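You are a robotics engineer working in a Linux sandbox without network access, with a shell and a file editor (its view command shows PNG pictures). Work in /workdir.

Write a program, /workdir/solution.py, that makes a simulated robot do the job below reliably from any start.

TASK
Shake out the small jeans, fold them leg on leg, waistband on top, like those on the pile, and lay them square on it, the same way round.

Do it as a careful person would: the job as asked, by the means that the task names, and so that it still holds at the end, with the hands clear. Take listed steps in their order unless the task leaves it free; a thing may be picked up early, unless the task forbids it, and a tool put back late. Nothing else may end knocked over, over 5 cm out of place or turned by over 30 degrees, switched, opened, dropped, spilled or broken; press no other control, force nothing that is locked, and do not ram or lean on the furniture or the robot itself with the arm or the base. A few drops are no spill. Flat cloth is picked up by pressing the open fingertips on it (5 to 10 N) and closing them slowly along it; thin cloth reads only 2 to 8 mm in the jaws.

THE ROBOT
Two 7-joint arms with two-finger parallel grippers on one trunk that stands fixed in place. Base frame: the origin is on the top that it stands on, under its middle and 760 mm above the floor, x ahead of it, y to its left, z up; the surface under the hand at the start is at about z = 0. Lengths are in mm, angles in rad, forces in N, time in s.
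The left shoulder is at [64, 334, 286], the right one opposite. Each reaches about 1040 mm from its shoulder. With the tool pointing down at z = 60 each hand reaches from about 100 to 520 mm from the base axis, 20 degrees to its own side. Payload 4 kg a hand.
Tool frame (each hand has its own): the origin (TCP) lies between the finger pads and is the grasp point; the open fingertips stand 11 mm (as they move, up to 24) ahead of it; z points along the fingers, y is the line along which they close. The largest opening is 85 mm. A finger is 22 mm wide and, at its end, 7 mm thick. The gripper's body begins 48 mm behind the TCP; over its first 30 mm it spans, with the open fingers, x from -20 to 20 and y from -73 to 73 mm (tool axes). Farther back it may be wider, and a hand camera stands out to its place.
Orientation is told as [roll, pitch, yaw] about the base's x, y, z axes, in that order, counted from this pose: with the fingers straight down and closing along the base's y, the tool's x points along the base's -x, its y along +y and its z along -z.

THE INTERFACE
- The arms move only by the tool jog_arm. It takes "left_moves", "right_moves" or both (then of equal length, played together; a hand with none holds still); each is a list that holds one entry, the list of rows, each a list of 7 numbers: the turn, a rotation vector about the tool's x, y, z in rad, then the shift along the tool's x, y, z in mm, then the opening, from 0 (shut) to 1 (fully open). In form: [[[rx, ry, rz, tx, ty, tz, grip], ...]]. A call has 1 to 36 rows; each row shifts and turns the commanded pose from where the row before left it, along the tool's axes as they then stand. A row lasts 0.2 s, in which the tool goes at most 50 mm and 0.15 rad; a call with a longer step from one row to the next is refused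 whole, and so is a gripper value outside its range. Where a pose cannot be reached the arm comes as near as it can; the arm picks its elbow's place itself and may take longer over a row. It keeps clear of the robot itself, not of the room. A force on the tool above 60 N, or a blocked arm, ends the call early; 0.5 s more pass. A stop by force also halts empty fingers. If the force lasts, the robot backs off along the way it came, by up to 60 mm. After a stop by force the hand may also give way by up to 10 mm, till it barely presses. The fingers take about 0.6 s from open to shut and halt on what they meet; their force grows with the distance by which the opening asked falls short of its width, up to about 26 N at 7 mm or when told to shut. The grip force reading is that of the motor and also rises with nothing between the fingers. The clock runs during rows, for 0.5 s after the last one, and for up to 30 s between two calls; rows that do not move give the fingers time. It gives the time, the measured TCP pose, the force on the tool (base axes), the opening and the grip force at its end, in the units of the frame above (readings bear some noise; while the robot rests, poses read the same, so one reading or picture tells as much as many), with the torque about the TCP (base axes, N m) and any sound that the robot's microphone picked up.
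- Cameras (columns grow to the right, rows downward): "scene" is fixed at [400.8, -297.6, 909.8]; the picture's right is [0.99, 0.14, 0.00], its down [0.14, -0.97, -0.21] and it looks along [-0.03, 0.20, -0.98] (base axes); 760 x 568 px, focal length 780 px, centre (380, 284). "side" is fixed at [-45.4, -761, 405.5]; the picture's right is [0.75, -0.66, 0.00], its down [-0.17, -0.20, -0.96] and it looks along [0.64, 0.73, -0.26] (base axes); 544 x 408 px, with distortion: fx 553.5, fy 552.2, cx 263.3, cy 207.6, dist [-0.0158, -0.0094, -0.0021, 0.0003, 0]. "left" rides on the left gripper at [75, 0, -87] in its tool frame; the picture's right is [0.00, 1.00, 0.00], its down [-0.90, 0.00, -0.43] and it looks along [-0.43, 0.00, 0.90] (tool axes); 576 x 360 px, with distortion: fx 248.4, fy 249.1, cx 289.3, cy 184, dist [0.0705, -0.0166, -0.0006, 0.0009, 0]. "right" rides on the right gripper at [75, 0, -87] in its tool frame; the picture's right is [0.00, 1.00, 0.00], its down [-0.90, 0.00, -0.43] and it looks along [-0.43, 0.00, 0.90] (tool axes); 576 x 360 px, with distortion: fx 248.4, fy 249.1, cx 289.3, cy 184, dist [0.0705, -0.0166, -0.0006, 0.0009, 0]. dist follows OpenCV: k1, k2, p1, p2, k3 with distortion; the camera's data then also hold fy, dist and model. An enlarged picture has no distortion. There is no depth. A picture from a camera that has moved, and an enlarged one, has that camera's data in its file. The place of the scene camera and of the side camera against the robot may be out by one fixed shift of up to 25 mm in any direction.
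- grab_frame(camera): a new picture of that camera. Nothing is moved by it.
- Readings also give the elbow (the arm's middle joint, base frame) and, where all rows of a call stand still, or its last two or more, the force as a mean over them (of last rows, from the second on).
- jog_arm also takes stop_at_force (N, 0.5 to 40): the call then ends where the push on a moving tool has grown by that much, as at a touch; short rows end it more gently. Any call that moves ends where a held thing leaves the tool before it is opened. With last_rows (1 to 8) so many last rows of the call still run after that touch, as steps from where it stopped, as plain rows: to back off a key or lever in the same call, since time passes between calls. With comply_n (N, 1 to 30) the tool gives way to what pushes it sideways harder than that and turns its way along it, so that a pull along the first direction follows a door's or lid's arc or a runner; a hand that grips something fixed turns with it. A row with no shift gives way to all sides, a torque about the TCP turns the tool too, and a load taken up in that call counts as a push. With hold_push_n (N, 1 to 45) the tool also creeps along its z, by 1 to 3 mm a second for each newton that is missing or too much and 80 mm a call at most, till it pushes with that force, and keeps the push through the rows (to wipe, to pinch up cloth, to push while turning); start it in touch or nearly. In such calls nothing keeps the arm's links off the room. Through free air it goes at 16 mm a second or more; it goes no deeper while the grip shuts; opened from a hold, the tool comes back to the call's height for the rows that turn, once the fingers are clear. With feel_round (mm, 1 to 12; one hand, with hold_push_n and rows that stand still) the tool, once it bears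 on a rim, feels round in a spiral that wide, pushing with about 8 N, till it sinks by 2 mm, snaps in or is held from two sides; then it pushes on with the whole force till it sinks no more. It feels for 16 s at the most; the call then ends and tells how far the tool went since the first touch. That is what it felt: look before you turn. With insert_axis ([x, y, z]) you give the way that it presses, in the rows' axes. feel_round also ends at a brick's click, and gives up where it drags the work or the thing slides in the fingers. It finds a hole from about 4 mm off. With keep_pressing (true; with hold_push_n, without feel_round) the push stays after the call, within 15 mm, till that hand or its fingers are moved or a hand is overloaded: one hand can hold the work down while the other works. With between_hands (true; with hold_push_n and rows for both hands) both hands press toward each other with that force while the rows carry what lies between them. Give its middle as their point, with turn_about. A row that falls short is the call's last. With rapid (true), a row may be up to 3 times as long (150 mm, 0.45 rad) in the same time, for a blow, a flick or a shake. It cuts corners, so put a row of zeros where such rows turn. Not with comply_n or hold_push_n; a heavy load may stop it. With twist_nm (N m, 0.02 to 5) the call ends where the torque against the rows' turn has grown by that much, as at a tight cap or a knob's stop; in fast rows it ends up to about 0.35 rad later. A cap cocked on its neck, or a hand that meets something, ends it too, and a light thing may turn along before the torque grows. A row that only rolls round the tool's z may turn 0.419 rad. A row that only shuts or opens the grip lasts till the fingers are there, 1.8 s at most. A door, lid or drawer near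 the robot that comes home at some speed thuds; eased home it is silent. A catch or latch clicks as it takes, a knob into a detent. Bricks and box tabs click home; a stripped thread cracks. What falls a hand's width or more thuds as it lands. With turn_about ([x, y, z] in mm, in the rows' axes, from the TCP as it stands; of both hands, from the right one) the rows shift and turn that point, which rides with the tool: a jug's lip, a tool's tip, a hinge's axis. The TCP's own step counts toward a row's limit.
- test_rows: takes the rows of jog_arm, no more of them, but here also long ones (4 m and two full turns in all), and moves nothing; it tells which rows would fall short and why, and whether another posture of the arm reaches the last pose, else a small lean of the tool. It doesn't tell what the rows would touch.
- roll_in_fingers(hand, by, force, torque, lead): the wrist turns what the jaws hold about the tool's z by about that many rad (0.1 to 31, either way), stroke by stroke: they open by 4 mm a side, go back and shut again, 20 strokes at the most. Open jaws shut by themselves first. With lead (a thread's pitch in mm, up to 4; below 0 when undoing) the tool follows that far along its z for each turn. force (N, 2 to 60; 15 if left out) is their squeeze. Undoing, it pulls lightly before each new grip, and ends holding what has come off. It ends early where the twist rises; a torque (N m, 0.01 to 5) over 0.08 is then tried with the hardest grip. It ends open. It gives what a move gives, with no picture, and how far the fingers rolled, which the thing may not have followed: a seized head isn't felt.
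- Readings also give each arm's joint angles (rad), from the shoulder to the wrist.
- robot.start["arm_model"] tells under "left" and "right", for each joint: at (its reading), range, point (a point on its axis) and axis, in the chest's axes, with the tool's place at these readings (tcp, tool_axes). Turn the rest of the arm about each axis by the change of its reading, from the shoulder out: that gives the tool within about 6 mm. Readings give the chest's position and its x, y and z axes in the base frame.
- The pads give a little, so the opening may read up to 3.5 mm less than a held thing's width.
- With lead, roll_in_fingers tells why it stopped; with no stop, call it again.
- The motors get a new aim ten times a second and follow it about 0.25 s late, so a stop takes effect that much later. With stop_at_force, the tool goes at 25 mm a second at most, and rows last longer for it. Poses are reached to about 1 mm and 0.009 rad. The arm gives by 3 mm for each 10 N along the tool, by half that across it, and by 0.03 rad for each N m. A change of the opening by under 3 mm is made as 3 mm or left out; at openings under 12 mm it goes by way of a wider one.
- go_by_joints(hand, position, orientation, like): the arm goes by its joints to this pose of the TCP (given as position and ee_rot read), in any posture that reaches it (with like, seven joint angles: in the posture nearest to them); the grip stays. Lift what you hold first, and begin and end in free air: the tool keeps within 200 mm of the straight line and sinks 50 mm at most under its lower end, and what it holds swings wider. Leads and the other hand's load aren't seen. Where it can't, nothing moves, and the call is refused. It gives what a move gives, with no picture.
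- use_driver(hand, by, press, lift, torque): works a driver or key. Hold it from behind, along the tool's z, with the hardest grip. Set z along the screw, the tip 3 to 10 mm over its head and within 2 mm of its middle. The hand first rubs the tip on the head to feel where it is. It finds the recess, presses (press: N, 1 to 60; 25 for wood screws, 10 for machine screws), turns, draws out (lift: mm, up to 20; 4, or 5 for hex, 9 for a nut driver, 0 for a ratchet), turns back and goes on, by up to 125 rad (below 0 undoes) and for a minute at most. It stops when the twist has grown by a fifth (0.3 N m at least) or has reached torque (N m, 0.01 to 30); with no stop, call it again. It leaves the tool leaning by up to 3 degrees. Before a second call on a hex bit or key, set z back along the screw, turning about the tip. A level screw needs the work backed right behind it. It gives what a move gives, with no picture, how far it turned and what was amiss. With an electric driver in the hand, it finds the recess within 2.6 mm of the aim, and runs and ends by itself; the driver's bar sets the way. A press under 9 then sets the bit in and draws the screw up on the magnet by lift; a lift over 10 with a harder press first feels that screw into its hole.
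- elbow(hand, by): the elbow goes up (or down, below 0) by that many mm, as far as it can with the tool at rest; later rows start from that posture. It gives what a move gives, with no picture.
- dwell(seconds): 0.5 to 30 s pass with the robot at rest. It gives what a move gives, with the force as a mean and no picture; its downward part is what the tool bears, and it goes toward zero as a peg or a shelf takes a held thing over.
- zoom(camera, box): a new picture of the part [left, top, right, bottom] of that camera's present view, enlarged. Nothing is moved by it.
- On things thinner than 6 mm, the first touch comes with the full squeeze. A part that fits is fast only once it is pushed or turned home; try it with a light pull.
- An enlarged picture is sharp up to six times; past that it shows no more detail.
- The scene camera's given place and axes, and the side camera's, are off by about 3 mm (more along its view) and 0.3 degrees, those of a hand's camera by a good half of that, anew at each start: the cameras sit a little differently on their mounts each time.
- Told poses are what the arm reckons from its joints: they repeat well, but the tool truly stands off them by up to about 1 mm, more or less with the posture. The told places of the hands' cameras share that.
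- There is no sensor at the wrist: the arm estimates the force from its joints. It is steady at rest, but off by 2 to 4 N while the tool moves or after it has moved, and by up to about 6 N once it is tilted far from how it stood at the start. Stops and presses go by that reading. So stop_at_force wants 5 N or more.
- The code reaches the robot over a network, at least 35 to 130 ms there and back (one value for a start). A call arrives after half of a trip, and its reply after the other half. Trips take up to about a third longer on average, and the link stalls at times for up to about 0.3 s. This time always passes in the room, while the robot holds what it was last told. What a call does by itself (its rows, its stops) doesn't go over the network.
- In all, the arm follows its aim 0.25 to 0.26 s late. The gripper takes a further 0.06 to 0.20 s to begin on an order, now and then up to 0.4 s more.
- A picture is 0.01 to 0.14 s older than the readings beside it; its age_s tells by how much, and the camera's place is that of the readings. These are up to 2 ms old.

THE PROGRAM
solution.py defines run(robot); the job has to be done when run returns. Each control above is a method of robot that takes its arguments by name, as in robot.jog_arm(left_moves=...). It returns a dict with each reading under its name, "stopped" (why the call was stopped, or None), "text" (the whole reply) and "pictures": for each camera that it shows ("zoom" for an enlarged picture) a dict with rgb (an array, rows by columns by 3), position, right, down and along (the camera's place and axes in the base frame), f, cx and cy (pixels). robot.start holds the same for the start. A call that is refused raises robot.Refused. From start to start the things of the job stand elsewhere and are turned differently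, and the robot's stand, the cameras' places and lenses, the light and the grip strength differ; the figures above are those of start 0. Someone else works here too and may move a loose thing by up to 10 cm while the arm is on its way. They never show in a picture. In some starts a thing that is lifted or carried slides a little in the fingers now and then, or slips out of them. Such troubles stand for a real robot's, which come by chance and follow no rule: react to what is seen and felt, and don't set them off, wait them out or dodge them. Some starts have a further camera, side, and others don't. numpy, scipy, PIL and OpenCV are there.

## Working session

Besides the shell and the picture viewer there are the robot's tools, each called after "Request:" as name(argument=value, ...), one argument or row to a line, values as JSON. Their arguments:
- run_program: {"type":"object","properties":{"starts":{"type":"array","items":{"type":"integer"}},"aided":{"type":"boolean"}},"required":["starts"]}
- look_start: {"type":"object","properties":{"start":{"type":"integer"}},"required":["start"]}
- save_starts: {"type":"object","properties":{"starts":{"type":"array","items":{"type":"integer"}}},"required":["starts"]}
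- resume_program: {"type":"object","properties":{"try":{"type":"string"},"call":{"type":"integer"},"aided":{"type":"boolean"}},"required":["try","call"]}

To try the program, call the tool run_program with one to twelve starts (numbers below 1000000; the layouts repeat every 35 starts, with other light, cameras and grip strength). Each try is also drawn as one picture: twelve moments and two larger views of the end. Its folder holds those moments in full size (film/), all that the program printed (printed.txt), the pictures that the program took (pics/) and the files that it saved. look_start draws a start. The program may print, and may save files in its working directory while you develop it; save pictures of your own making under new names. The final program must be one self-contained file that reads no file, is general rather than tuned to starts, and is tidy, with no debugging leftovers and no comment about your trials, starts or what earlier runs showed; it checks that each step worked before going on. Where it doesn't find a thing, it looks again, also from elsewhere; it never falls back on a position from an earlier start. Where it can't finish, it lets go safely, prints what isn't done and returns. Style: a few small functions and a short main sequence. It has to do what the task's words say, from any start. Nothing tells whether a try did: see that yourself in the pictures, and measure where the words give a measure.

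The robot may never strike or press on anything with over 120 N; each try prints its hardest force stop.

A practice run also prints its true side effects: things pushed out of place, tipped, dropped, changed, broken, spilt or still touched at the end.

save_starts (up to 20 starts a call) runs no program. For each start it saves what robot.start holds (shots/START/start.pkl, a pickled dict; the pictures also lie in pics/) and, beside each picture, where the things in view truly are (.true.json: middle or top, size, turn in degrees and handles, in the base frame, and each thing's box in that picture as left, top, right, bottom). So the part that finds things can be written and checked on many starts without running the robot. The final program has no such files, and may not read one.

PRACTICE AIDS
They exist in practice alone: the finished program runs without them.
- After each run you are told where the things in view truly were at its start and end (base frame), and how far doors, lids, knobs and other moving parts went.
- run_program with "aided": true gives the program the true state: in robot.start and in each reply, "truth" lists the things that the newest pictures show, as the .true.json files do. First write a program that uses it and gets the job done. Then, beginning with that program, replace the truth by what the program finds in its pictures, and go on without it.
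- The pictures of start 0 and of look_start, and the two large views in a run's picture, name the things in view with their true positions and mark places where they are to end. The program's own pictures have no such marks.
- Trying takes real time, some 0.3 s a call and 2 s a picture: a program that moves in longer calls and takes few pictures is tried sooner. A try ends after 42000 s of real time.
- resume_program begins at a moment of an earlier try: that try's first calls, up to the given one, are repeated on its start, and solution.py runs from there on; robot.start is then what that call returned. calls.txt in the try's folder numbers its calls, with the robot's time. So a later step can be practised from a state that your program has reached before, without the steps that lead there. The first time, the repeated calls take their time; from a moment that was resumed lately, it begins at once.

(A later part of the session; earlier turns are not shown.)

```bash
cd /workdir; cat src/a_arms.py; cat src/e_vary.py; cat src/d_dev.py; cat tools/build.sh
```

```text
"""Shakes out a pair of jeans, folds them leg on leg and stacks them on the pile."""
import re
from collections import namedtuple
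from contextlib import suppress
from functools import partial

import cv2
import numpy as np
from scipy.optimize import minimize
from scipy.spatial.transform import Rotation

HANDS = ('left', 'right')
SIDE = {'left': 1, 'right': -1}
SHOULDER = {h: np.array([60., 330 * SIDE[h], 286]) for h in HANDS}
UPPER_ARM, FOREARM, TOOL = 421., 314., 330.
ELBOW_ROOM = {'left': 185, 'right': 70}  # how far an elbow may swing out behind its shoulder
POSTS = np.array([[0, 0, 45, 2000], [60, 330, 52, 330], [60, -330, 52, 330]])  # x, y, radius, height
RADII = np.array([25, 38, 38, 48, 30, 50, 48, 45, 45, 50, 50])  # balls along an arm, from the fingers on
DOWN = np.diag([-1., 1, -1])
UP = np.array([0, 0, 1.])
X, Y = np.eye(2)
UPRIGHT = np.zeros(2)
FULL = 85.
LEANS = np.array([(x, y) for x in np.arange(-10, 11) for y in np.arange(-10, 11) if np.hypot(x, y) < 10.5]) * .2

# A pose of a hand. at: the point between the fingertips; yaw: heading of its camera side; lean: level
# vector toward which the fingers are tipped, by its length in rad; gap: opening. None is "as before".
Pose = namedtuple('Pose', 'at yaw lean gap', defaults=(None,) * 4)


class Trouble(Exception):
    """A step did not work."""


def check(condition, trouble):
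    if not condition:
        raise Trouble(trouble)


# ---------------------------------------------------------------- geometry

def unit(angle):
    return np.stack([np.cos(angle), np.sin(angle)], -1)


def heading(v):
    return np.arctan2(v[..., 1], v[..., 0])


def wrap(angle):
    return (angle + np.pi) % (2 * np.pi) - np.pi


def norm(v):
    return np.linalg.norm(v, axis=-1, keepdims=True) + 1e-9


def distance(a, b):
    return np.linalg.norm(a - b, axis=-1)


def toward(a, b):
    return (b - a) / norm(b - a)


def dot(a, b):
    return (a * b).sum(-1, keepdims=True)


def left_of(v):
    return np.stack([-v[..., 1], v[..., 0]], -1)


def raised(xy, z=0.):
    xy = np.asarray(xy, float)
    return np.concatenate([xy, np.broadcast_to(z, xy[..., :1].shape)], -1)


def tool_axes(yaw, lean):
    """The tool's x and z axes."""
    tilt = norm(lean)
    way, ahead = raised(lean / tilt), raised(unit(yaw))
    x = ahead + dot(ahead, way) * ((np.cos(tilt) - 1) * way + np.sin(tilt) * UP)
    return x, np.sin(tilt) * way - np.cos(tilt) * UP


def rotation(yaw, lean):
    x, z = tool_axes(yaw, lean)
    return Rotation.from_matrix(np.stack([x, np.cross(z, x), z], -1))


def outward(hand, at):
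    return heading(at[..., :2] - SHOULDER[hand][:2])


# ---------------------------------------------------------------- arm model

def tip_reach(gap):
    """How far the fingertips stand ahead of the TCP."""
    return 11 + 57 * (np.sqrt(1 - (gap / 114 - .1045) ** 2) - .7675)


def tcp(pose):
    return pose.at - tip_reach(pose.gap) * tool_axes(pose.yaw, pose.lean)[1]


def posture(hand, at, yaw, lean):
    """Balls that stand for the arm, and the summed squares of how far (mm) it is past its limits."""
    x, z = tool_axes(yaw, lean)
    y = np.cross(z, x)
    wrist = at - TOOL * z
    far = norm(wrist - SHOULDER[hand])
    way = (wrist - SHOULDER[hand]) / far
    side = np.cross(UP, way)
    off_axis = norm(side) * far
    side = side / norm(side)
    along = np.clip((far ** 2 + UPPER_ARM ** 2 - FOREARM ** 2) / (2 * far), -UPPER_ARM, UPPER_ARM)
    elbow = SHOULDER[hand] + along * way + np.sqrt(UPPER_ARM ** 2 - along ** 2) * np.cross(way, side)
    fore = (wrist - elbow) / norm(wrist - elbow)
    hinge = np.cross(fore, z)
    bend = np.arctan2(norm(hinge), dot(fore, z))
    roll = np.arctan2(norm(np.cross(side, hinge)), dot(side, hinge))
    spin = np.arctan2(norm(np.cross(y, hinge)), -dot(y, hinge))
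    balls = np.stack([at - 30 * z, at - 85 * z + 35 * y, at - 85 * z - 35 * y, at - 170 * z, at - 108 * z + 75 * x,
                      at - 230 * z + 20 * x, wrist, wrist - 105 * fore, wrist - 210 * fore, elbow,
                      (elbow + SHOULDER[hand]) / 2], -2)
    aside = distance(balls[..., :8, None, :2], POSTS[:, :2])
    above = np.maximum(balls[..., :8, None, 2] - POSTS[:, 3], 0)
    into_posts = RADII[:8, None] + POSTS[:, 2] + 28 - np.hypot(aside, above)
    behind = dot(elbow - SHOULDER[hand], np.cross(UP, side))
    excess = np.concatenate([
        far - 700, 275 - far, 130 - off_axis, -wrist[..., :1], behind - ELBOW_ROOM[hand], 300 * (bend - 1.85),
        300 * (.4 - bend), 300 * (roll - 2.1), 300 * (spin - 2.5), RADII[1:] + 8 - balls[..., 1:, 2],
        into_posts.max(-1)], -1)
    return balls, (np.maximum(excess, 0) ** 2).sum(-1)


def crowding(one, other):
    """The same measure for two arms that come too near each other."""
    gaps = distance(one[..., :, None, :], other[..., None, :, :]) - RADII[:, None] - RADII
    return (np.maximum(25 - gaps, 0) ** 2).sum((-1, -2))


def cheapest_chain(costs, first):
    """One of LEANS for each row of costs, so that costs and changes of lean are least in all."""
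    change = 1500 * ((LEANS[:, None] - LEANS) ** 2).sum(-1)
    totals = [1500 * ((LEANS - first) ** 2).sum(-1) + costs[0]]
    for cost in costs[1:]:
        totals.append((totals[-1] + change).min(1) + cost)
    chain = [totals[-1].argmin()]
    for total in totals[-2::-1]:
        chain.append((total + change[chain[-1]]).argmin())
    return LEANS[chain[::-1]]


def settle_leans(at, yaw, wish, first, exact):
    """Leans along both hands' paths: smooth, near those wished, reachable and clear of each other."""
    probes = np.concatenate([np.zeros((1, 4)), 1e-5 * np.eye(4)]).reshape(5, 2, 1, 2)
    weight = np.full(wish.shape, 120.)
    weight[exact, -1] = 2e4

    def strain(lean):
        arms = [posture(h, at[i], yaw[i], lean[..., i, :, :]) for i, h in enumerate(HANDS)]
        return arms[0][1] + arms[1][1] + crowding(arms[0][0], arms[1][0])

    def cost(flat):
        lean = flat.reshape(wish.shape)
        bad = strain(lean + probes)
        steps = np.diff(lean, axis=1, prepend=first[:, None])
        slope = (bad[1:] - bad[0]).reshape(2, 2, -1).transpose(0, 2, 1) / 1e-5
        slope += 2 * weight * (lean - wish) - 2 * 1500 * np.diff(steps, axis=1, append=0)
        return bad[0].sum() + (weight * (lean - wish) ** 2).sum() + 1500 * (steps ** 2).sum(), slope.ravel()

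    def refined(guess):
        fit = minimize(cost, guess.ravel(), jac=True, method='L-BFGS-B', options={'maxiter': 70, 'ftol': 1e-5})
        lean = fit.x.reshape(wish.shape)
        lean[exact, -1] = wish[exact, -1]
        return lean, np.sqrt(strain(lean).max())

    best = refined(wish + (first - wish[:, 0])[:, None] * np.linspace(1, 0, wish.shape[1] + 1)[1:, None])
    if best[1] < 12:
        return best
    guess = best[0].copy()
    for i in (0, 1, 0):
        other = posture(HANDS[1 - i], at[1 - i], yaw[1 - i], guess[1 - i])[0]
        balls, bad = posture(HANDS[i], at[i][:, None], yaw[i][:, None] + 0 * LEANS[:, 0], LEANS)
        off = (weight[i][:, None] * (LEANS - wish[i][:, None]) ** 2).sum(-1)
        guess[i] = cheapest_chain(bad + crowding(balls, other[:, None]) + off, first[i])
    return min(best, refined(guess), key=lambda found: found[1])


def pinch_poses(spots, wishes):
    """Easiest poses with both fingertips on the table. spots: hand -> (place, line of closing)."""
    tilt, side = (grid.reshape(-1, 1) for grid in np.meshgrid(np.radians(np.arange(-48., 61, 3)), (1, -1)))
    poses, balls, cost = {}, [], 0
    for hand, (xy, across) in spots.items():
        ahead = side * left_of(across)
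        twist, lean = wrap(heading(ahead) - outward(hand, xy)), tilt * ahead
        yaw = outward(hand, xy) + twist
        arm, bad = posture(hand, np.array([[raised(xy, 5)], [raised(xy, 105)]]), yaw, lean)
        cost = np.add.outer(cost, bad.sum(0) + 60 * distance(lean, wishes.get(hand, UPRIGHT)) ** 2 + 20 * twist ** 2)
        poses[hand] = [Pose(xy, *pair) for pair in zip(yaw, lean)]
        balls.append(arm[0])
    if len(spots) == 2:
        cost = cost + 2 * crowding(balls[0][:, None], balls[1])
    return {hand: poses[hand][n] for hand, n in zip(spots, np.unravel_index(cost.argmin(), cost.shape))}


def eased(hand, pose, other=np.inf):
    """The pose with the least change of lean that brings it within easy reach and clear of the other arm's balls."""
    leans = pose.lean + LEANS / 2
    balls, cost = posture(hand, pose.at, np.full(len(leans), pose.yaw), leans)
    cost += 400 * distance(leans, pose.lean) ** 2 + crowding(balls, other + 0 * balls[0])
    return pose._replace(lean=leans[cost.argmin()])


def look_pose(hand, xy, z=450):
    """A pose whose camera looks down on xy."""
    return eased(hand, Pose(raised(xy - 56 * X, z), 0., .18 * X, FULL))


# ---------------------------------------------------------------- motion

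class Arms:
    """Moves the hands and keeps the latest readings."""

    def __init__(self, robot):
        self.robot, self.now = robot, robot.start
        self.gap = {h: FULL for h in HANDS}

    def turn(self, hand):
        return Rotation.from_matrix(Rotation.from_euler('xyz', self.now[hand + '_ee_rot']).as_matrix() @ DOWN)

    def pose(self, hand):
        x, _, z = self.turn(hand).as_matrix().T
        at = self.now[hand + '_position'] + tip_reach(self.gap[hand]) * z
        lean = z[:2] / norm(z[:2]) * np.arccos(np.clip(-z[2], -1, 1))
        yaw = heading(Rotation.from_rotvec(raised(left_of(lean))).apply(x))
        return Pose(at, outward(hand, at) + wrap(yaw - outward(hand, at)), lean, self.gap[hand])

    def shifted(self, hand, by):
        return Pose(self.pose(hand).at + by)

    def holds(self, hand):
        return self.gap[hand] == 0 and self.now[hand + '_grip_width'] > 1

    def picture(self, hand):
        return self.robot.grab_frame(camera=hand)['pictures'][hand]

    def rows(self, hand, path):
        at, turn, rows = self.now[hand + '_position'], self.turn(hand), []
        for pose in path:
            then = rotation(pose.yaw, pose.lean)
            rows.append([*(turn.inv() * then).as_rotvec().tolist(), *turn.inv().apply(tcp(pose) - at).tolist(),
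                         float(pose.gap / FULL)])
            at, turn = tcp(pose), then
        return [rows]

    def play(self, paths, **options):
        """Runs paths (hand: list of poses, one a row). Goes on where only a fold has slipped from a grip."""
        holding = [h for h in HANDS if self.holds(h)]
        for _ in range(8):
            self.now = self.robot.jog_arm(**{h + '_moves': self.rows(h, paths[h][:36]) for h in paths}, **options)
            stop = self.now['stopped']
            slip = re.search(r'row (\d+).*left the tool', stop or '')
            done = max(int(slip[1]) - 2, 0) if slip else 36
            self.gap.update({h: paths[h][:max(done, 1)][-1].gap for h in paths})
            check(slip or not stop, stop)
            check(all(self.holds(h) or self.gap[h] for h in holding), 'the jeans slipped from a hand')
            if not slip and 'hold_push_n' not in options:
                short = max(distance(self.pose(h).at, paths[h][:36][-1].at) for h in paths)
                check(short < 35, 'a hand did not get to its place')
            paths = {h: path[done:] for h, path in paths.items()}
            if not any(paths.values()):
                return
        raise Trouble('the jeans keep slipping')

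    def rest(self, rows, hands=HANDS, **options):
        self.play({h: [self.pose(h)] * rows for h in hands}, **options)

    def plan(self, exact, keys):
        """Close-set poses of both hands through their key poses, as rows of seven numbers."""
        lines = [[np.hstack(self.pose(h))] for h in HANDS]
        for n in range(max(map(len, keys.values()))):
            for hand, line in zip(HANDS, lines):
                key = (keys.get(hand, [])[n:] or [Pose()])[0]
                line.append(np.hstack([old if new is None else new for old, new in zip(np.split(line[-1], [3, 4, 6]), key)]))
        lines = np.array(lines)
        steps = np.diff(lines, axis=1)
        counts = np.ceil(np.maximum(norm(steps[..., :3]) / 60, norm(steps[..., 3:6]) / .25).max(0)[:, 0]).astype(int)
        fine = np.concatenate([lines[:, n, None] + steps[:, n, None] * np.arange(1, c + 1)[:, None] / c
                               for n, c in enumerate(counts)], 1)
        exact = np.array([exact or h not in keys for h in HANDS])
        fine[..., 4:6], self.strain = settle_leans(fine[..., :3], fine[..., 3], fine[..., 4:6], lines[:, 0, 4:6], exact)
        check(self.strain < 50, 'there is no clear way for the arms')
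        return np.concatenate([lines[:, :1], fine], 1)

    def move(self, speed=220, exact=False, **keys):
        """Moves the hands through their key poses at up to speed mm/s; exact keeps the last lean as given."""
        fine = self.plan(exact, keys)
        steps = np.diff(fine, axis=1)
        turns = np.array([(r[:-1].inv() * r[1:]).magnitude() for r in (rotation(f[:, 3], f[:, 4:6]) for f in fine)])
        shifts = norm(steps[..., :3])[..., 0] + 24 * turns
        rows = np.max([shifts / (speed / 5), turns / max(.13, speed / 1750), np.abs(steps[..., 6]) / 25], (0, 1))
        clock = np.r_[0, np.cumsum(rows + 1e-6)]
        ticks = np.linspace(0, clock[-1], int(np.ceil(clock[-1])) + 1)[1:]
        paths = {}
        for hand, line in zip(HANDS, fine):
            if hand in keys or np.abs(line - line[0]).max() > .06:
                table = np.stack([np.interp(ticks, clock, column) for column in line.T], 1)
                paths[hand] = [Pose(r[:3], r[3], r[4:6], r[6]) for r in table]
        self.play(paths, rapid=True)

    def raise_elbow(self, hand):
        """Brings an elbow that has drifted sideways back to the top, where the arm model has it."""
        top, elbow = posture(hand, *self.pose(hand)[:3])[0][9], self.now[hand + '_elbow']
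        if distance(top, elbow) > 80:
            with suppress(self.robot.Refused):
                self.now = self.robot.elbow(hand=hand, by=float(max(top[2] - elbow[2], 0) + 20))

    def swing(self, hand, pose):
        """Goes to a pose by the joints, into the posture that the arm model expects."""
        pose = pose._replace(gap=self.gap[hand])
        way = outward(hand, posture(hand, *pose[:3])[0][6])
        euler = Rotation.from_matrix(rotation(pose.yaw, pose.lean).as_matrix() @ DOWN).as_euler('xyz')
        like = SIDE[hand] * np.array([-way, 0, 0, 0, 0, 0, way - pose.yaw]) + [0, 0, 0, 1.6, 0, 1.2, 0]
        self.now = self.robot.go_by_joints(hand=hand, position=tcp(pose).tolist(), orientation=euler.tolist(),
                                           like=like.tolist())

    def look(self, z=450, **spots):
        """Pictures taken from above the given spots."""
        for hand, xy in spots.items():
            pose = look_pose(hand, xy, z)
            try:
                if distance(self.pose(hand).at, pose.at) > 10:
                    self.swing(hand, pose)
            except self.robot.Refused:
                self.move(400, True, **{h: [look_pose(h, spots[h], z)] for h in spots})
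        return [self.picture(h) for h in spots]

BATCH, REAL_CAP = 'b14', 3900
def vary(v):
    d = dict(LAY_START=(35, 5)[v % 2], GLIDE=([(20, 22), (250, 125)], [(20, 12), (290, 122)])[v % 2], HEM_INSET=(55, 32)[v // 2 % 2], SWING=v >= 8)
    globals().update(d); return d


# ---------------------------------------------------------------- development shim
import sys, os, time, traceback
LOG = None
def log(*a):
    s = ' '.join(str(np.round(x, 1).tolist() if isinstance(x, (np.ndarray, float)) else x) for x in a).replace(', ', ',')
    if LOG: LOG(s)
    else: open('log.txt', 'a').write(s + '\n')
_print = print
def print(*a):
    _print(*a); log('>>>', *a)
def variant(name):
    for i in range(1000):
        try: os.mkdir(f'/workdir/var/{name}_{i}'); return i
        except FileExistsError: pass
class TimeUp(BaseException): pass
SKIP = {'play', '<listcomp>', '<dictcomp>', '<genexpr>', '<lambda>', 'call', 'run', 'real_run', 'fold_and_stack', 'wrapped', 'picture', 'look', 'edges', '<module>', 'extra', 'take'}
def where():
    f, names = sys._getframe(1), []
    while f:
        if f.f_globals is globals() and f.f_code.co_name not in SKIP: names.append(f.f_code.co_name)
        f = f.f_back
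    return '.'.join(names[::-1])
class Spy:
    def __init__(s, robot):
        s.r = robot; s.start = robot.start; s.Refused = robot.Refused; s.n = 0; s.t0 = time.time(); s.arms = None
    def __getattr__(s, name):
        def call(tag=None, **kw):
            try: r = getattr(s.r, name)(**kw)
            except s.Refused as e: log('REFUSED', name, where(), str(e)[:200]); raise
            s.n += 1
            if name in ('grab_frame', 'zoom'):
                log(f"#{s.n} pic {kw['camera'] if name != 'zoom' else 'zoom'} {tag or where()}")
                for t in r.get('truth') or []:
                    if 'blue' in t['name'] and t != getattr(s, 'last', None):
                        s.last = t; log('    T', str({k: v for k, v in t.items() if k not in ('name', 'box')}).replace('.0,', ',').replace('.0]', ']'))
                return r
            a = s.arms; old, a.now = a.now, r
            log(f"#{s.n} [{r['time_s']:.1f}/{time.time()-s.t0:.0f}] {where()} s{getattr(a,'strain',0):.0f}", *[f"{h[0]}:{np.round(a.pose(h).at).astype(int).tolist()} w{r[h+'_grip_width']} F{np.round(r[h+'_wrist_force']).astype(int).tolist()} L{np.round(np.degrees(a.pose(h).lean)).astype(int).tolist()} Y{np.degrees(a.pose(h).yaw):.0f} E{np.round(r[h+'_elbow']).astype(int).tolist()} q{np.round(r[h+'_joint angles'],1).tolist()}" for h in HANDS], (r['stopped'] or '')[:90], *[f'!!{k}:{v}' for k, v in r.items() if 'reach' in k or 'sound' in k or 'hear' in k])
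            a.now, a.strain = old, 0
            return r
        return call
def extra(arms, tag, *cams):
    if tag == 'swing' and SWING and 'shake_out' in where():
        for _ in range(7):
            arms.robot.grab_frame(tag=tag, camera='left'); arms.now = arms.robot.dwell(seconds=.5)
    for c in cams:
        if c in arms.robot.start['pictures']: arms.robot.grab_frame(tag=tag, camera=c)
def watch(name, before=(), after=(), show=False):
    f = globals()[name]
    def wrapped(*a, **k):
        if before: extra(a[0], 'pre ' + where() + '.' + name, *before)
        out = f(*a, **k)
        if show: log('   =', name, re.sub(r'array|np.float64|\s+', '', re.sub(r'(\.\d\d)\d+', r'\1', repr(out))))
        if after: extra(a[0], 'post ' + where() + '.' + name, *after)
        return out
    globals()[name] = wrapped
for n in 'pile_in loose_end find_tail find_waist find_hems find_fold find_strip left_behind rumpled'.split(): watch(n, show=True)
watch('stroke_out', before=('scene', 'side'))
watch('put_down', before=('scene', 'side'))
watch('inspect', before=('scene', 'side', 'right'))
_init = Arms.__init__
def init(self, robot): _init(self, robot); robot.arms = self
Arms.__init__ = init
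_attempt = fold_and_stack
def cap(arms, more=3200):
    if time.time() - arms.robot.t0 > REAL_CAP + more: raise TimeUp
def fold_and_stack(arms, pile):
    cap(arms, 0)
    return _attempt(arms, pile)
_loosen = loosen
def loosen(arms, pile):
    cap(arms, 5400)
    _loosen(arms, pile)
real_run = run
def run(robot):
    v = variant(BATCH) % 12; log('variant', v, vary(v))
    try: real_run(Spy(robot))
    except TimeUp: print('time up')
    except Exception: print(traceback.format_exc()[-900:])
#!/bin/bash
cd /workdir/src
if [ "$1" = final ]; then cat a_arms.py b_vision.py c_task.py > ../solution.py; else cat a_arms.py b_vision.py c_task.py d_dev.py e_vary.py > ../solution.py; fi
wc -l ../solution.py
```

```bash
cd /workdir; cat src/b_vision.py; diff tools/old/c13.py src/c_task.py
```

```text
# ---------------------------------------------------------------- vision

CELL, CORNER, SHAPE = 2., np.array([-100., -1100.]), (600, 1000)  # the map of the table
PLACES = np.moveaxis(np.indices(SHAPE), 0, -1) * CELL + CORNER
FINGERS = np.array([(0, 300), (140, 262), (170, 212), (207, 212), (203, 342), (373, 342), (369, 212),
                    (407, 212), (436, 262), (576, 300), (576, 360), (0, 360)])  # in a hand camera's picture
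PILE_TOP = 54.

# along points from the end with the waistband to the other; half holds half the length and half the width.
Pile = namedtuple('Pile', 'centre along half')


def lens(picture):
    matrix = [[picture['f'], 0, picture['cx']], [0, picture.get('fy', picture['f']), picture['cy']], [0, 0, 1]]
    return np.array(matrix, float), np.array(picture.get('dist', np.zeros(5)), float)


def on_level(picture, pixels, z):
    """Where the rays through pixels meet the height z."""
    flat = cv2.undistortPoints(np.reshape(pixels, (-1, 1, 2)).astype(float), *lens(picture))[:, 0]
    rays = flat @ np.array([picture['right'], picture['down']]) + picture['along']
    eye = np.array(picture['position'])
    return eye[:2] + rays[:, :2] * (eye[2] - z) / np.maximum(-rays[:, 2:], .05)


def sample(picture, image, places, z):
    """The values of an image at a grid of places at height z."""
    axes = np.array([picture['right'], picture['down'], picture['along']])
    local = (raised(places.reshape(-1, 2), z) - picture['position']) @ axes.T
    pixels = cv2.projectPoints(local, np.zeros(3), np.zeros(3), *lens(picture))[0]
    return cv2.remap(image, pixels.reshape(places.shape).astype(np.float32), None, cv2.INTER_LINEAR)


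def grid(centre, way, along, across):
    return centre + along[:, None, None] * way + across[:, None] * left_of(way)


def blueness(picture):
    rgb = cv2.GaussianBlur(picture['rgb'].astype(np.float32), (0, 0), .8)
    return (rgb[..., 2] - rgb[..., 0]) / (rgb.sum(-1) + 15)


def denim(picture):
    """Mask of the denim in a hand camera's picture."""
    blue = cv2.fillPoly(blueness(picture), [FINGERS], -1)
    smooth = cv2.blur(blue, (3, 3))
    core = (smooth > max(np.percentile(smooth, 99) - .085, .015)).astype(np.uint8)
    core = cv2.morphologyEx(core, cv2.MORPH_OPEN, np.ones((5, 5), np.uint8))
    core = cv2.morphologyEx(core, cv2.MORPH_CLOSE, np.ones((5, 5), np.uint8))
    return core | (cv2.dilate(core, np.ones((5, 5), np.uint8)) & (blue > -.08))


def paint(chart, outline, value):
    cv2.fillPoly(chart, [np.round((outline - CORNER)[:, ::-1] / CELL).astype(np.int32)], value)


def patches(pictures, z, pile=None, radius=1000):
    """The patches of denim at height z within radius of a camera, but for the pile: arrays of points, largest first."""
    whole = np.zeros(SHAPE, np.uint8)
    for picture in pictures:
        chart, eye = np.zeros_like(whole), np.array(picture['position'])
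        mask = cv2.resize(denim(picture), None, fx=2, fy=2, interpolation=cv2.INTER_NEAREST)
        for outline in cv2.findContours(mask, cv2.RETR_EXTERNAL, cv2.CHAIN_APPROX_NONE)[0]:
            paint(chart, on_level(picture, outline / 2 - .25, z), 1)
        if pile:
            foot = grid(pile.centre, pile.along, *np.outer(pile.half + 17, (-1, 1))).reshape(-1, 2)
            top = eye[:2] + (foot - eye[:2]) * (eye[2] - z) / (eye[2] - PILE_TOP)
            paint(chart, cv2.convexHull(np.r_[foot, top].astype(np.float32))[:, 0], 0)
        whole |= chart & (distance(PLACES, eye[:2]) < radius)
    count, labels, stats, _ = cv2.connectedComponentsWithStats(whole, connectivity=4)
    return sorted((PLACES[labels == n] for n in range(1, count) if stats[n, 4] * CELL ** 2 > 3000), key=len, reverse=True)


def jeans_in(pictures, pile, z=6, radius=1000):
    found = patches(pictures, z, pile, radius)
    check(found, 'the jeans are not in sight')
    return found[0]


def boxed(points):
    """The least rectangle round a patch, as a Pile, and how much of it the patch fills."""
    centre, size, angle = cv2.minAreaRect(points.astype(np.float32))
    along = unit(np.radians(angle + 90 * (size[1] > size[0])))
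    box = Pile(np.array(centre), along * np.sign(along[0] + 1e-9), np.sort(size)[::-1] / 2)
    return box, len(points) * CELL ** 2 / (np.prod(size) + 1)


def pile_in(picture):
    """The patch that looks most like a pile of folded jeans, or None."""
    boxes = [boxed(points) for points in patches([picture], PILE_TOP - 14)]
    boxes = [(box, fill) for box, fill in boxes if fill > .85 and 105 < box.half[0] < 165 and 80 < box.half[1] < 130]
    return max(boxes, key=lambda found: found[1])[0] if boxes else None


def stitching(picture, pile, end):
    """How clearly the seam of a waistband shows across one end (+1 or -1) of the pile."""
    places = grid(pile.centre, end * pile.along, pile.half[0] - np.arange(14., 66), np.arange(-10., 70))
    light = np.log(sample(picture, picture['rgb'][..., 2].astype(np.float32), places, PILE_TOP - 8) + 5).mean(1)
    return (light[:-12] + light[12:] - 2 * light[6:-6]).max()


def loose_end(points):
    """The point of a patch that sticks out most, and the way from there into the patch."""
    rim = cv2.convexHull(points.astype(np.float32))[:, 0].astype(float)
    tip = rim[np.maximum(260 - distance(rim[:, None], points[::7]), 0).sum(1).argmin()]
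    return tip, toward(tip, points[distance(points, tip) < 90].mean(0))


def leg_end(points, way):
    """Middle of the end of a band of cloth that runs along way, and its direction there."""
    for _ in range(3):
        depth = (points @ way).max() - points @ way
        check(depth.max() > 60, 'no leg lies in sight')
        near = points[(depth > 35) & (depth < 75)].mean(0)
        behind = points[(depth > 125) & (depth < 165) & (distance(points, near) < 170)]
        if len(behind):
            way = toward(behind.mean(0), near)
    along, across = (points - near) @ way, (points - near) @ left_of(way)
    check((np.abs(across) < 15).any(), 'no leg lies in sight')
    end = along[np.abs(across) < 15].max()
    band = across[(np.abs(along - end + 30) < 8) & (np.abs(across) < 130)]
    return near + end * way + (band.max() + band.min()) / 2 * left_of(way), way


def waist_edge(points, way):
    """The waistband that ends a patch toward way: its outward normal, its near and its far corner."""
    def length(normal):
        along = points @ normal
        return (along > along.max() - 22).sum() * (1 + normal @ way)

    points = points[points @ way > (points @ way).max() - 160]
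    normal = max(unit(heading(way) + np.radians(np.arange(-50, 51, 2))), key=length)
    across = left_of(normal) * np.sign(left_of(normal)[0])
    near, far = [points[np.argmax(points @ (1.3 * normal + side * across))] for side in (-1, 1)]
    return normal, near, far


def spans(points, origin, way, stations):
    """The offsets of a patch's right and left edge from a line, at stations along it."""
    along, across = (points - origin) @ way, (points - origin) @ left_of(way)
    bands = [across[np.abs(along - station) < 5] for station in stations]
    check(all(map(len, bands)), 'the jeans do not lie stretched out')
    return np.array([(band.min(), band.max()) for band in bands])


def left_behind(picture, end, way):
    """Whether denim still lies on the table from end on along way, as far as the picture shows that stretch."""
    places = grid(end, way, np.arange(20., 111, 10), np.arange(-50., 51, 10))
    mask = denim(picture)
    return sample(picture, mask, places, 4).sum() > .6 * sample(picture, np.ones_like(mask), places, 4).sum()


def rumpled(picture, pile):
    """The depth of the shadows that run across the top of the jeans on the pile."""
    places = grid(pile.centre, pile.along, np.arange(-110., 115), np.arange(-55., 35))
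    blue = cv2.GaussianBlur(picture['rgb'][..., 2].astype(np.float32), (0, 0), .7)
    light = np.log(sample(picture, blue, places, PILE_TOP + 48) + 5)
    return np.percentile(cv2.morphologyEx(light, cv2.MORPH_BLACKHAT, np.ones((31, 1), np.uint8))[25:-25], 98)


4,11c4,10
< LEFT_REACH = -460  # the least y at which the left hand can lay cloth down
< LAY_LENGTH = 730
< WORKING_TIME = 1000  # no new attempt is begun after that many seconds
< SHAKE = [(0, -135, 0), (0, 0, 0)] * 8 + [(0, 0, 0)] * 8
< HEM_GRIP = (50, 35, False, 0, 40)
< DEEP_GRIP = (80, 55)
< HEM_FOLD = (26, 90)
< LAST = (60, 43, 45)
---
> LEFT_REACH = -468  # the least y at which the left hand can lay cloth down
> LAY_END = 830  # how far from the pile's middle the hands come down
> WORKING_TIME = 720  # no new attempt is begun after that many seconds
> SHAKE = [(0, -30, 100), (0, 0, 0)] * 3 + [(0, -135, 0), (0, 0, 0)] * 7
> LAY_START, GLIDE = 35, [(20, 22), (250, 125)]
> HEM_INSET = 55
> FAR_RIGHT, NEAR_LEFT = (1, -1), (-1, 1)  # corners of the pile
209,219c208,221
< def overhang(arms, pile):
<     """How far cloth sticks out over the edges that the pile had, each seen from straight above."""
<     axes, out = np.array([pile.along, left_of(pile.along)]), []
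<     for corner in ((1, -1), (-1, 1)):
<         picture, = arms.look(400, left=np.maximum(pile.centre + corner * pile.half @ axes, (300, -np.inf)))
<         found = patches([picture], PILE_TOP + 25)
<         check(found, 'the pile is not in sight')
<         points = min(found, key=lambda patch: distance(patch.mean(0), pile.centre))
<         out += list(((points - pile.centre) @ axes.T * corner).max(0) - pile.half)
<     log('   overhang far right near left', np.array(out))
<     return max(out)
---
> def corner_view(arms, pile, corner):
>     """A picture from straight above a corner of the pile."""
>     spot = pile.centre + corner * pile.half @ np.array([pile.along, left_of(pile.along)])
>     return arms.look(400, left=np.maximum(spot, (220, -np.inf)))[0]
> 
> 
> def overhang(picture, pile, corner):
>     """How far cloth sticks out over the two edges that meet at a corner of the pile."""
>     found = patches([picture], PILE_TOP + 25)
>     check(found, 'the pile is not in sight')
>     points = min(found, key=lambda patch: distance(patch.mean(0), pile.centre))
>     out = ((points - pile.centre) @ np.array([pile.along, left_of(pile.along)]).T * corner).max(0) - pile.half
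>     log('   overhang', corner, out)
>     return out.max()
225c227
<     """Jerks both hands to and fro, then lets the jeans come to rest."""
---
>     """Jerks both hands up and down, then to and fro, and lets the jeans come to rest."""
237a240,242
>     extra(arms, 'swing')
>     arms.rest(22)
> 
238a244,245
> def shake_and_lay(arms, pile, half, top=745, shift=0):
>     """Lifts the jeans with the hands side by side, shakes them and lays them along the lane, away from the pile.
240,241c247,248
< def shake_and_lay(arms, pile, half, start=None, longer=0):
<     """Lifts the jeans with the hands side by side, shakes them and lays them along the lane, away from the pile."""
---
>     The hands sink gently at first, so that the lower end trails out and is not tucked under.
>     """
247,249c254,255
<     beside, top = pile.centre[1] - 70, 745 + longer
<     start = start or beside
<     end = max(start - LAY_LENGTH - longer, LEFT_REACH - longer / 2)
---
>     beside, start = pile.centre[1] - 70, min(pile.centre[1] - LAY_START, 432) + shift
>     end = max(pile.centre[1] - LAY_END, LEFT_REACH)
253,255c259,262
<     last = np.array([end + 60, top + 47 - start + end, .1])
<     bend = np.array([start - 175, top - 140, .6])
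<     for path in ([(start - 60, top - 75, .9), bend, (bend + last) / 2], [last, (end, 12, 0)]):
---
>     room = min((start - end) / (LAY_END - LAY_START), 1)
>     first, bend = (np.array([start - room * ahead, top - down, 1.1 - ahead / 450]) for ahead, down in GLIDE)
>     last = np.array([end + 60, max(bend[1] - 1.25 * (bend[0] - end - 60), 62), .1])
>     for path in ([first, bend, (bend + last) / 2], [last, (end, 12, 0)]):
284,289c291,294
<     gap, inset, one_sided, longer, stroke = HEM_GRIP
<     take(arms, pile, find_hems, gap, inset, one_sided=one_sided)
<     start = max(pile.centre[1] - 70, LEFT_REACH + LAY_LENGTH + longer / 2)
<     short = start - pile.centre[1] + 70
<     shake_and_lay(arms, pile, 75 if short > 30 else 105, start, longer)
<     stroke_out(arms, {h: -Y for h in HANDS}, 40, stroke)
---
>     take(arms, pile, find_hems, 44, 10, one_sided=True)
>     short = max(LEFT_REACH - pile.centre[1] + LAY_END, 0)
>     shake_and_lay(arms, pile, 75 if short > 30 else 105, 777, short)
>     stroke_out(arms, {h: -Y for h in HANDS}, 40, 30)
292c297
<         touch(arms, {'right': (np.array([lane(pile), LEFT_REACH + 10]), X)}, FULL)
---
>         touch(arms, {'right': (np.array([lane(pile), LEFT_REACH + 18]), X)}, FULL)
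334,335c339
<     """Takes the folded jeans by both ends, through all layers."""
<     gap, inset = DEEP_GRIP
---
>     """Takes the folded jeans by both ends, through all layers. Tells how far from its end each hand holds them."""
337c341
<     for _ in range(3):
---
>     for hem_inset in (HEM_INSET, 87 - HEM_INSET, 72):
340,342c344,346
<         edges = {'left': (strip.waist, way), 'right': (strip.hem, -way)}
<         inset = clear_inset(pile, edges, gap, inset)
<         pinch(arms, edges, gap, inset, True, {'right': lean}, 8)
---
>         inset = {'left': clear_inset(pile, {'left': (strip.waist, way)}, 80, 55), 'right': hem_inset}
>         edges = {'left': (strip.waist + inset['left'] * way, way), 'right': (strip.hem - hem_inset * way, -way)}
>         pinch(arms, edges, 80, 0, True, {'right': lean}, 8)
347,349c351,352
<             thick = min(arms.now[h + '_grip_width'] for h in HANDS) > 6.2
<             if thick and not denim_at(arms.picture('right'), strip.hem - 50 * way):
<                 return strip, inset + gap / 2, pinched
---
>             if not left_behind(arms.picture('right'), strip.hem, -way) and arms.now['left_grip_width'] > 5.8:
>                 return strip, {h: inset[h] + 40 for h in HANDS}, pinched
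352,353c355
<         stroke_out(arms, {h: -SIDE[h] * way for h in HANDS}, 45, 45)
<         inset += 8
---
>         stroke_out(arms, {h: -SIDE[h] * way for h in HANDS}, 45, 60)
368c370
<     slack = {'left': 368 - held, 'right': length - 378 - held}
---
>     slack = {'left': 368 - held['left'], 'right': length - 378 - held['right']}
384,386c386,387
<     z, stroke = HEM_FOLD
<     arms.move(140, right=[Pose(on_pile(pile, length - 652 - held, strip.bulge, z))])
<     stroke_out(arms, {'right': pile.along}, 40, stroke)
---
>     arms.move(140, right=[Pose(on_pile(pile, length - 652 - held['right'], strip.bulge, 26))])
>     stroke_out(arms, {'right': pile.along}, 40, 90)
389d389
<     gap, z, stroke = LAST
391c391
<                          Pose(on_pile(pile, held - 130, strip.bulge - 12, z))])
---
>                          Pose(on_pile(pile, held['left'] - 125, strip.bulge - 12, 38))])
393c393
<     stroke_out(arms, {'left': -pile.along}, gap, stroke)
---
>     stroke_out(arms, {'left': -pile.along}, 60, 78)
396,397c396,403
< def pat(arms, pile):
<     """Presses the waistband and the far fold down."""
---
> def smooth(arms, pile):
>     """Strokes a waistband that stands up flat, then presses it and the far fold down."""
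>     for z in (44, 38):
>         if rumpled(corner_view(arms, pile, FAR_RIGHT), pile) < .38:
>             break
>         arms.move(350, left=[Pose(on_pile(pile, 25, -15, 140), gap=30)])
>         arms.move(120, left=[Pose(on_pile(pile, 25, -15, z)), Pose(on_pile(pile, -110, -15, z))])
>         lift_clear(arms, ['left'])
405a412,418
> def inspect(arms, pile):
>     views = {corner: corner_view(arms, pile, corner) for corner in (NEAR_LEFT, FAR_RIGHT)}
>     out = max(overhang(picture, pile, corner) for corner, picture in views.items())
>     check(rumpled(views[FAR_RIGHT], pile) < .52, 'the waistband does not lie flat')
>     check(out < 17, 'the jeans stick out over the pile by %.0f mm' % out)
> 
> 
407,421c420,436
<     """Lifts the jeans by their top layer alone, off the pile if they lie there, so that they fall open."""
<     try:
<         points = scan(arms, pile)
<         check(len(points) * CELL ** 2 > 30000, 'the jeans lie on the pile')
<         end, way = leg_end(points, Y)
<         spot, z = end - clear_inset(pile, {'left': (end, -way)}, 50, 40) * way + 25 * left_of(way), 8
<         arms.look(right=np.array([450, min(spot[1] - 450, -330)]))
<     except Trouble:
<         spot, way, z = on_pile(pile, -80, 10, 0)[:2], pile.along, PILE_TOP + 35
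<     for gap in (30, 45, 60):
<         pinch(arms, {'left': (spot, way)}, gap, 0, z=z)
<         if arms.holds('left'):
<             return arms.move(350, left=[arms.shifted('left', 150 * UP), Pose((430, pile.centre[1] - 150, 850), 0.)],
<                              right=[look_pose('right', np.array([450, pile.centre[1] - 740]))])
<         release(arms, ['left'])
---
>     """Lifts the jeans by their top layer, off the pile if they lie there, and trails them out so that they fall open."""
>     for gap in (35, 50, 70):
>         try:
>             points = scan(arms, pile)
>             check(len(points) * CELL ** 2 > 30000, 'the jeans lie on the pile')
>             end, way = leg_end(points, Y)
>             spot, z = end - clear_inset(pile, {'left': (end, -way)}, gap, 40) * way + 25 * left_of(way), 8
>             arms.look(right=np.array([450, min(spot[1] - 450, -330)]))
>         except Trouble:
>             spot, way, z = on_pile(pile, gap - 85, 0, 0)[:2], pile.along, PILE_TOP + 22
>         with suppress(Trouble):
>             pinch(arms, {'left': (spot, way)}, gap, 0, z=z)
>             check(arms.holds('left'), 'the fingers do not catch the cloth')
>             arms.move(300, left=[arms.shifted('left', 150 * UP), Pose((430, pile.centre[1] - 150, 850), 0.)],
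>                       right=[look_pose('right', np.array([450, pile.centre[1] - 740]))])
>             return put_down(arms, pile)
>         put_down(arms, pile)
430,431c445,446
<     pat(arms, pile)
<     return overhang(arms, pile)
---
>     smooth(arms, pile)
>     inspect(arms, pile)
436,438c451,457
<     park(arms)
<     pile = find_pile(arms, [(450, 330), (500, 80), (450, 550)])
<     while arms.now['time_s'] < WORKING_TIME:
---
>     try:
>         park(arms)
>         pile = find_pile(arms, [(450, 330), (500, 80), (450, 550)])
>         check(abs(pile.along[1]) < .5, 'both hands cannot reach a free stretch of table beside the pile')
>     except (Trouble, robot.Refused) as trouble:
>         return print('Not done, the jeans are not folded:', trouble)
>     for attempt in range(8):
440,447c459
<             out = fold_and_stack(arms, pile)
<             print('The jeans lie on the pile and stick out by %.0f mm.' % out)
<             check(out < -50, 'the jeans do not lie square')
<             return
<         except (Trouble, robot.Refused) as trouble:
<             print('Starting again:', trouble)
<             put_down(arms, pile)
<             with suppress(Trouble, robot.Refused):
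---
>             if attempt:
448a461,464
>             fold_and_stack(arms, pile)
>             return print('Done: the jeans lie folded on the pile.')
>         except (Trouble, robot.Refused) as trouble:
>             print('This attempt failed:', trouble)
450c466,468
<     print('Not done: the jeans are not folded and stacked.')
---
>         if arms.now['time_s'] > WORKING_TIME:
>             break
>     print('Not done: the jeans do not lie neatly folded on the pile.')
```

```bash
cd /workdir; for s in 178 185 187 200; do echo == $s; grep -A1 "pic left swing" runs/014_start$s/log.txt | grep "^    T" | head -3 | cut -c1-700; done; cat /tmp/s5.py; cat /tmp/s13.py
```

```text
== 178
    T {'centre': [408,404,425],'corners': [[239,399,555],[296,290,76],[533,363,584],[511,483,257]],'top_z': 772,'own_corners': [[291,302,72],[501,408,89],[511,419,766],[304,415,757]],'lies_open': 0.16,'neck': [413,452,687]}
    T {'centre': [407,367,427],'corners': [[239,393,556],[293,253,83],[517,277,117],[490,440,687]],'top_z': 772,'own_corners': [[289,266,79],[498,287,99],[511,419,766],[304,415,757]],'lies_open': 0.19,'neck': [413,451,686]}
    T {'centre': [403,368,427],'corners': [[237,405,556],[505,226,117],[511,419,766],[322,467,626]],'top_z': 772,'own_corners': [[284,316,69],[490,239,110],[511,419,766],[304,415,757]],'lies_open': 0.18,'neck': [414,451,687]}
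== 185
    T {'centre': [415,489,449],'corners': [[303,622,114],[282,350,757],[556,393,582],[553,669,161]],'top_z': 779,'own_corners': [[303,607,109],[590,592,119],[502,390,777],[277,364,766]],'lies_open': 0.34,'neck': [398,388,753]}
    T {'centre': [398,425,430],'corners': [[252,426,468],[234,397,572],[507,351,655],[520,526,100]],'top_z': 778,'own_corners': [[294,433,70],[436,466,84],[504,383,776],[277,366,766]],'lies_open': 0.14,'neck': [398,389,752]}
    T {'centre': [390,344,429],'corners': [[237,375,558],[284,249,85],[501,304,581],[506,388,768]],'top_z': 778,'own_corners': [[281,261,81],[409,272,89],[504,384,776],[276,366,765]],'lies_open': 0.15,'neck': [398,389,752]}
== 187
    T {'centre': [396,32,424],'corners': [[237,59,486],[265,11,218],[539,-13,573],[511,48,756]],'top_z': 765,'own_corners': [[285,11,74],[485,-2,88],[511,48,756],[278,31,764]],'lies_open': 0.12,'neck': [395,43,743]}
    T {'centre': [398,35,425],'corners': [[237,61,487],[247,34,615],[539,-15,573],[511,47,756]],'top_z': 766,'own_corners': [[287,20,75],[487,5,88],[511,47,756],[278,31,765]],'lies_open': 0.11,'neck': [395,43,743]}
    T {'centre': [397,31,425],'corners': [[237,56,487],[268,7,219],[539,-15,573],[511,48,756]],'top_z': 766,'own_corners': [[289,10,75],[484,-1,88],[511,48,756],[278,31,765]],'lies_open': 0.12,'neck': [395,43,743]}
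== 200
    T {'centre': [392,211,505],'corners': [[273,274,485],[262,152,267],[500,163,210],[515,240,564]],'top_z': 771,'own_corners': [[277,143,202],[416,189,179],[512,230,761],[350,311,663]],'lies_open': 0.14,'neck': [450,257,681]}
    T {'centre': [394,207,504],'corners': [[275,269,484],[266,148,267],[501,154,199],[515,239,563]],'top_z': 771,'own_corners': [[281,140,202],[419,179,180],[512,230,761],[350,310,661]],'lies_open': 0.14,'neck': [450,256,680]}
    T {'centre': [393,205,505],'corners': [[276,268,483],[266,146,267],[497,147,200],[516,235,563]],'top_z': 771,'own_corners': [[281,136,202],[415,175,180],[512,230,761],[350,309,661]],'lies_open': 0.15,'neck': [450,256,680]}
import sys; sys.path.insert(0,'/workdir/tools')
from tg import *
N=int(sys.argv[1]); rows=[]
def top(f,c,z,res=1.,R=(190,160)):
    o=bright(ortho(load(f),c[0]-R[0],c[0]+R[0],c[1]-R[1],c[1]+R[1],res,z)[...,::-1])
    P=lambda x,y:(int((R[1]-y)/res),int((R[0]-x)/res))
    cv2.rectangle(o,P(132,99.5),P(-132,-99.5),(0,255,255),1); return o
def crop(f,c,R=190,z=80):
    p=load(f); A=np.array([p['right'],p['down'],p['along']]); l=A@(np.array([c[0],c[1],z])-p['position'])
    if l[2]<0: return np.zeros((380,380,3),np.uint8)
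    u,v,r=p['cx']+p['f']*l[0]/l[2],p['cy']+p['f']*l[1]/l[2],p['f']*R/l[2]
    M=np.array([[190/r,0,190-u*190/r],[0,190/r,190-v*190/r]]); return bright(cv2.warpAffine(cv2.imread(f),M,(380,380),flags=cv2.INTER_CUBIC))
for r in runs(N):
    f=pics(r,'left','overhang')
    if not f: continue
    c=pile_of(r); ims=[top(f[0],c,85),top(f[1],c,85)]
    for cam,pat,k in (('right','hems$',0),('right','pat$',0),('side','pat$',0),('side','post .*overhang',0)):
        g=pics(r,cam,pat); ims.append(crop(g[k],c) if g else np.zeros((380,380,3),np.uint8))
    row=np.hstack(ims); cv2.putText(row,name(r),(4,16),0,.55,(0,255,255),1); rows.append(row)
cv2.imwrite('/workdir/viz/a.png',np.vstack(rows[:4]))
if rows[4:]: cv2.imwrite('/workdir/viz/b.png',np.vstack(rows[4:8]))
if rows[8:]: cv2.imwrite('/workdir/viz/c.png',np.vstack(rows[8:]))
import sys; sys.path.insert(0,'/workdir/tools')
from tg import *
N=int(sys.argv[1]); want=sys.argv[2:]; ims=[];lab=[]
for r in runs(N):
    if want and r.split('start')[-1] not in want: continue
    for pat in ('find_waist','find_hems',' shake_out'):
        s=scans(r,pat if pat[0]!=' ' else ' shake_out(?=.scan)')
        ims.append(s[0][30:] if s else np.zeros((288,445,3),np.uint8)); lab.append(name(r)+' '+pat)
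sheet(ims[:18],'/workdir/viz/a.png',3,500,lab[:18])
if ims[18:]: sheet(ims[18:],'/workdir/viz/b.png',3,500,lab[18:])
```

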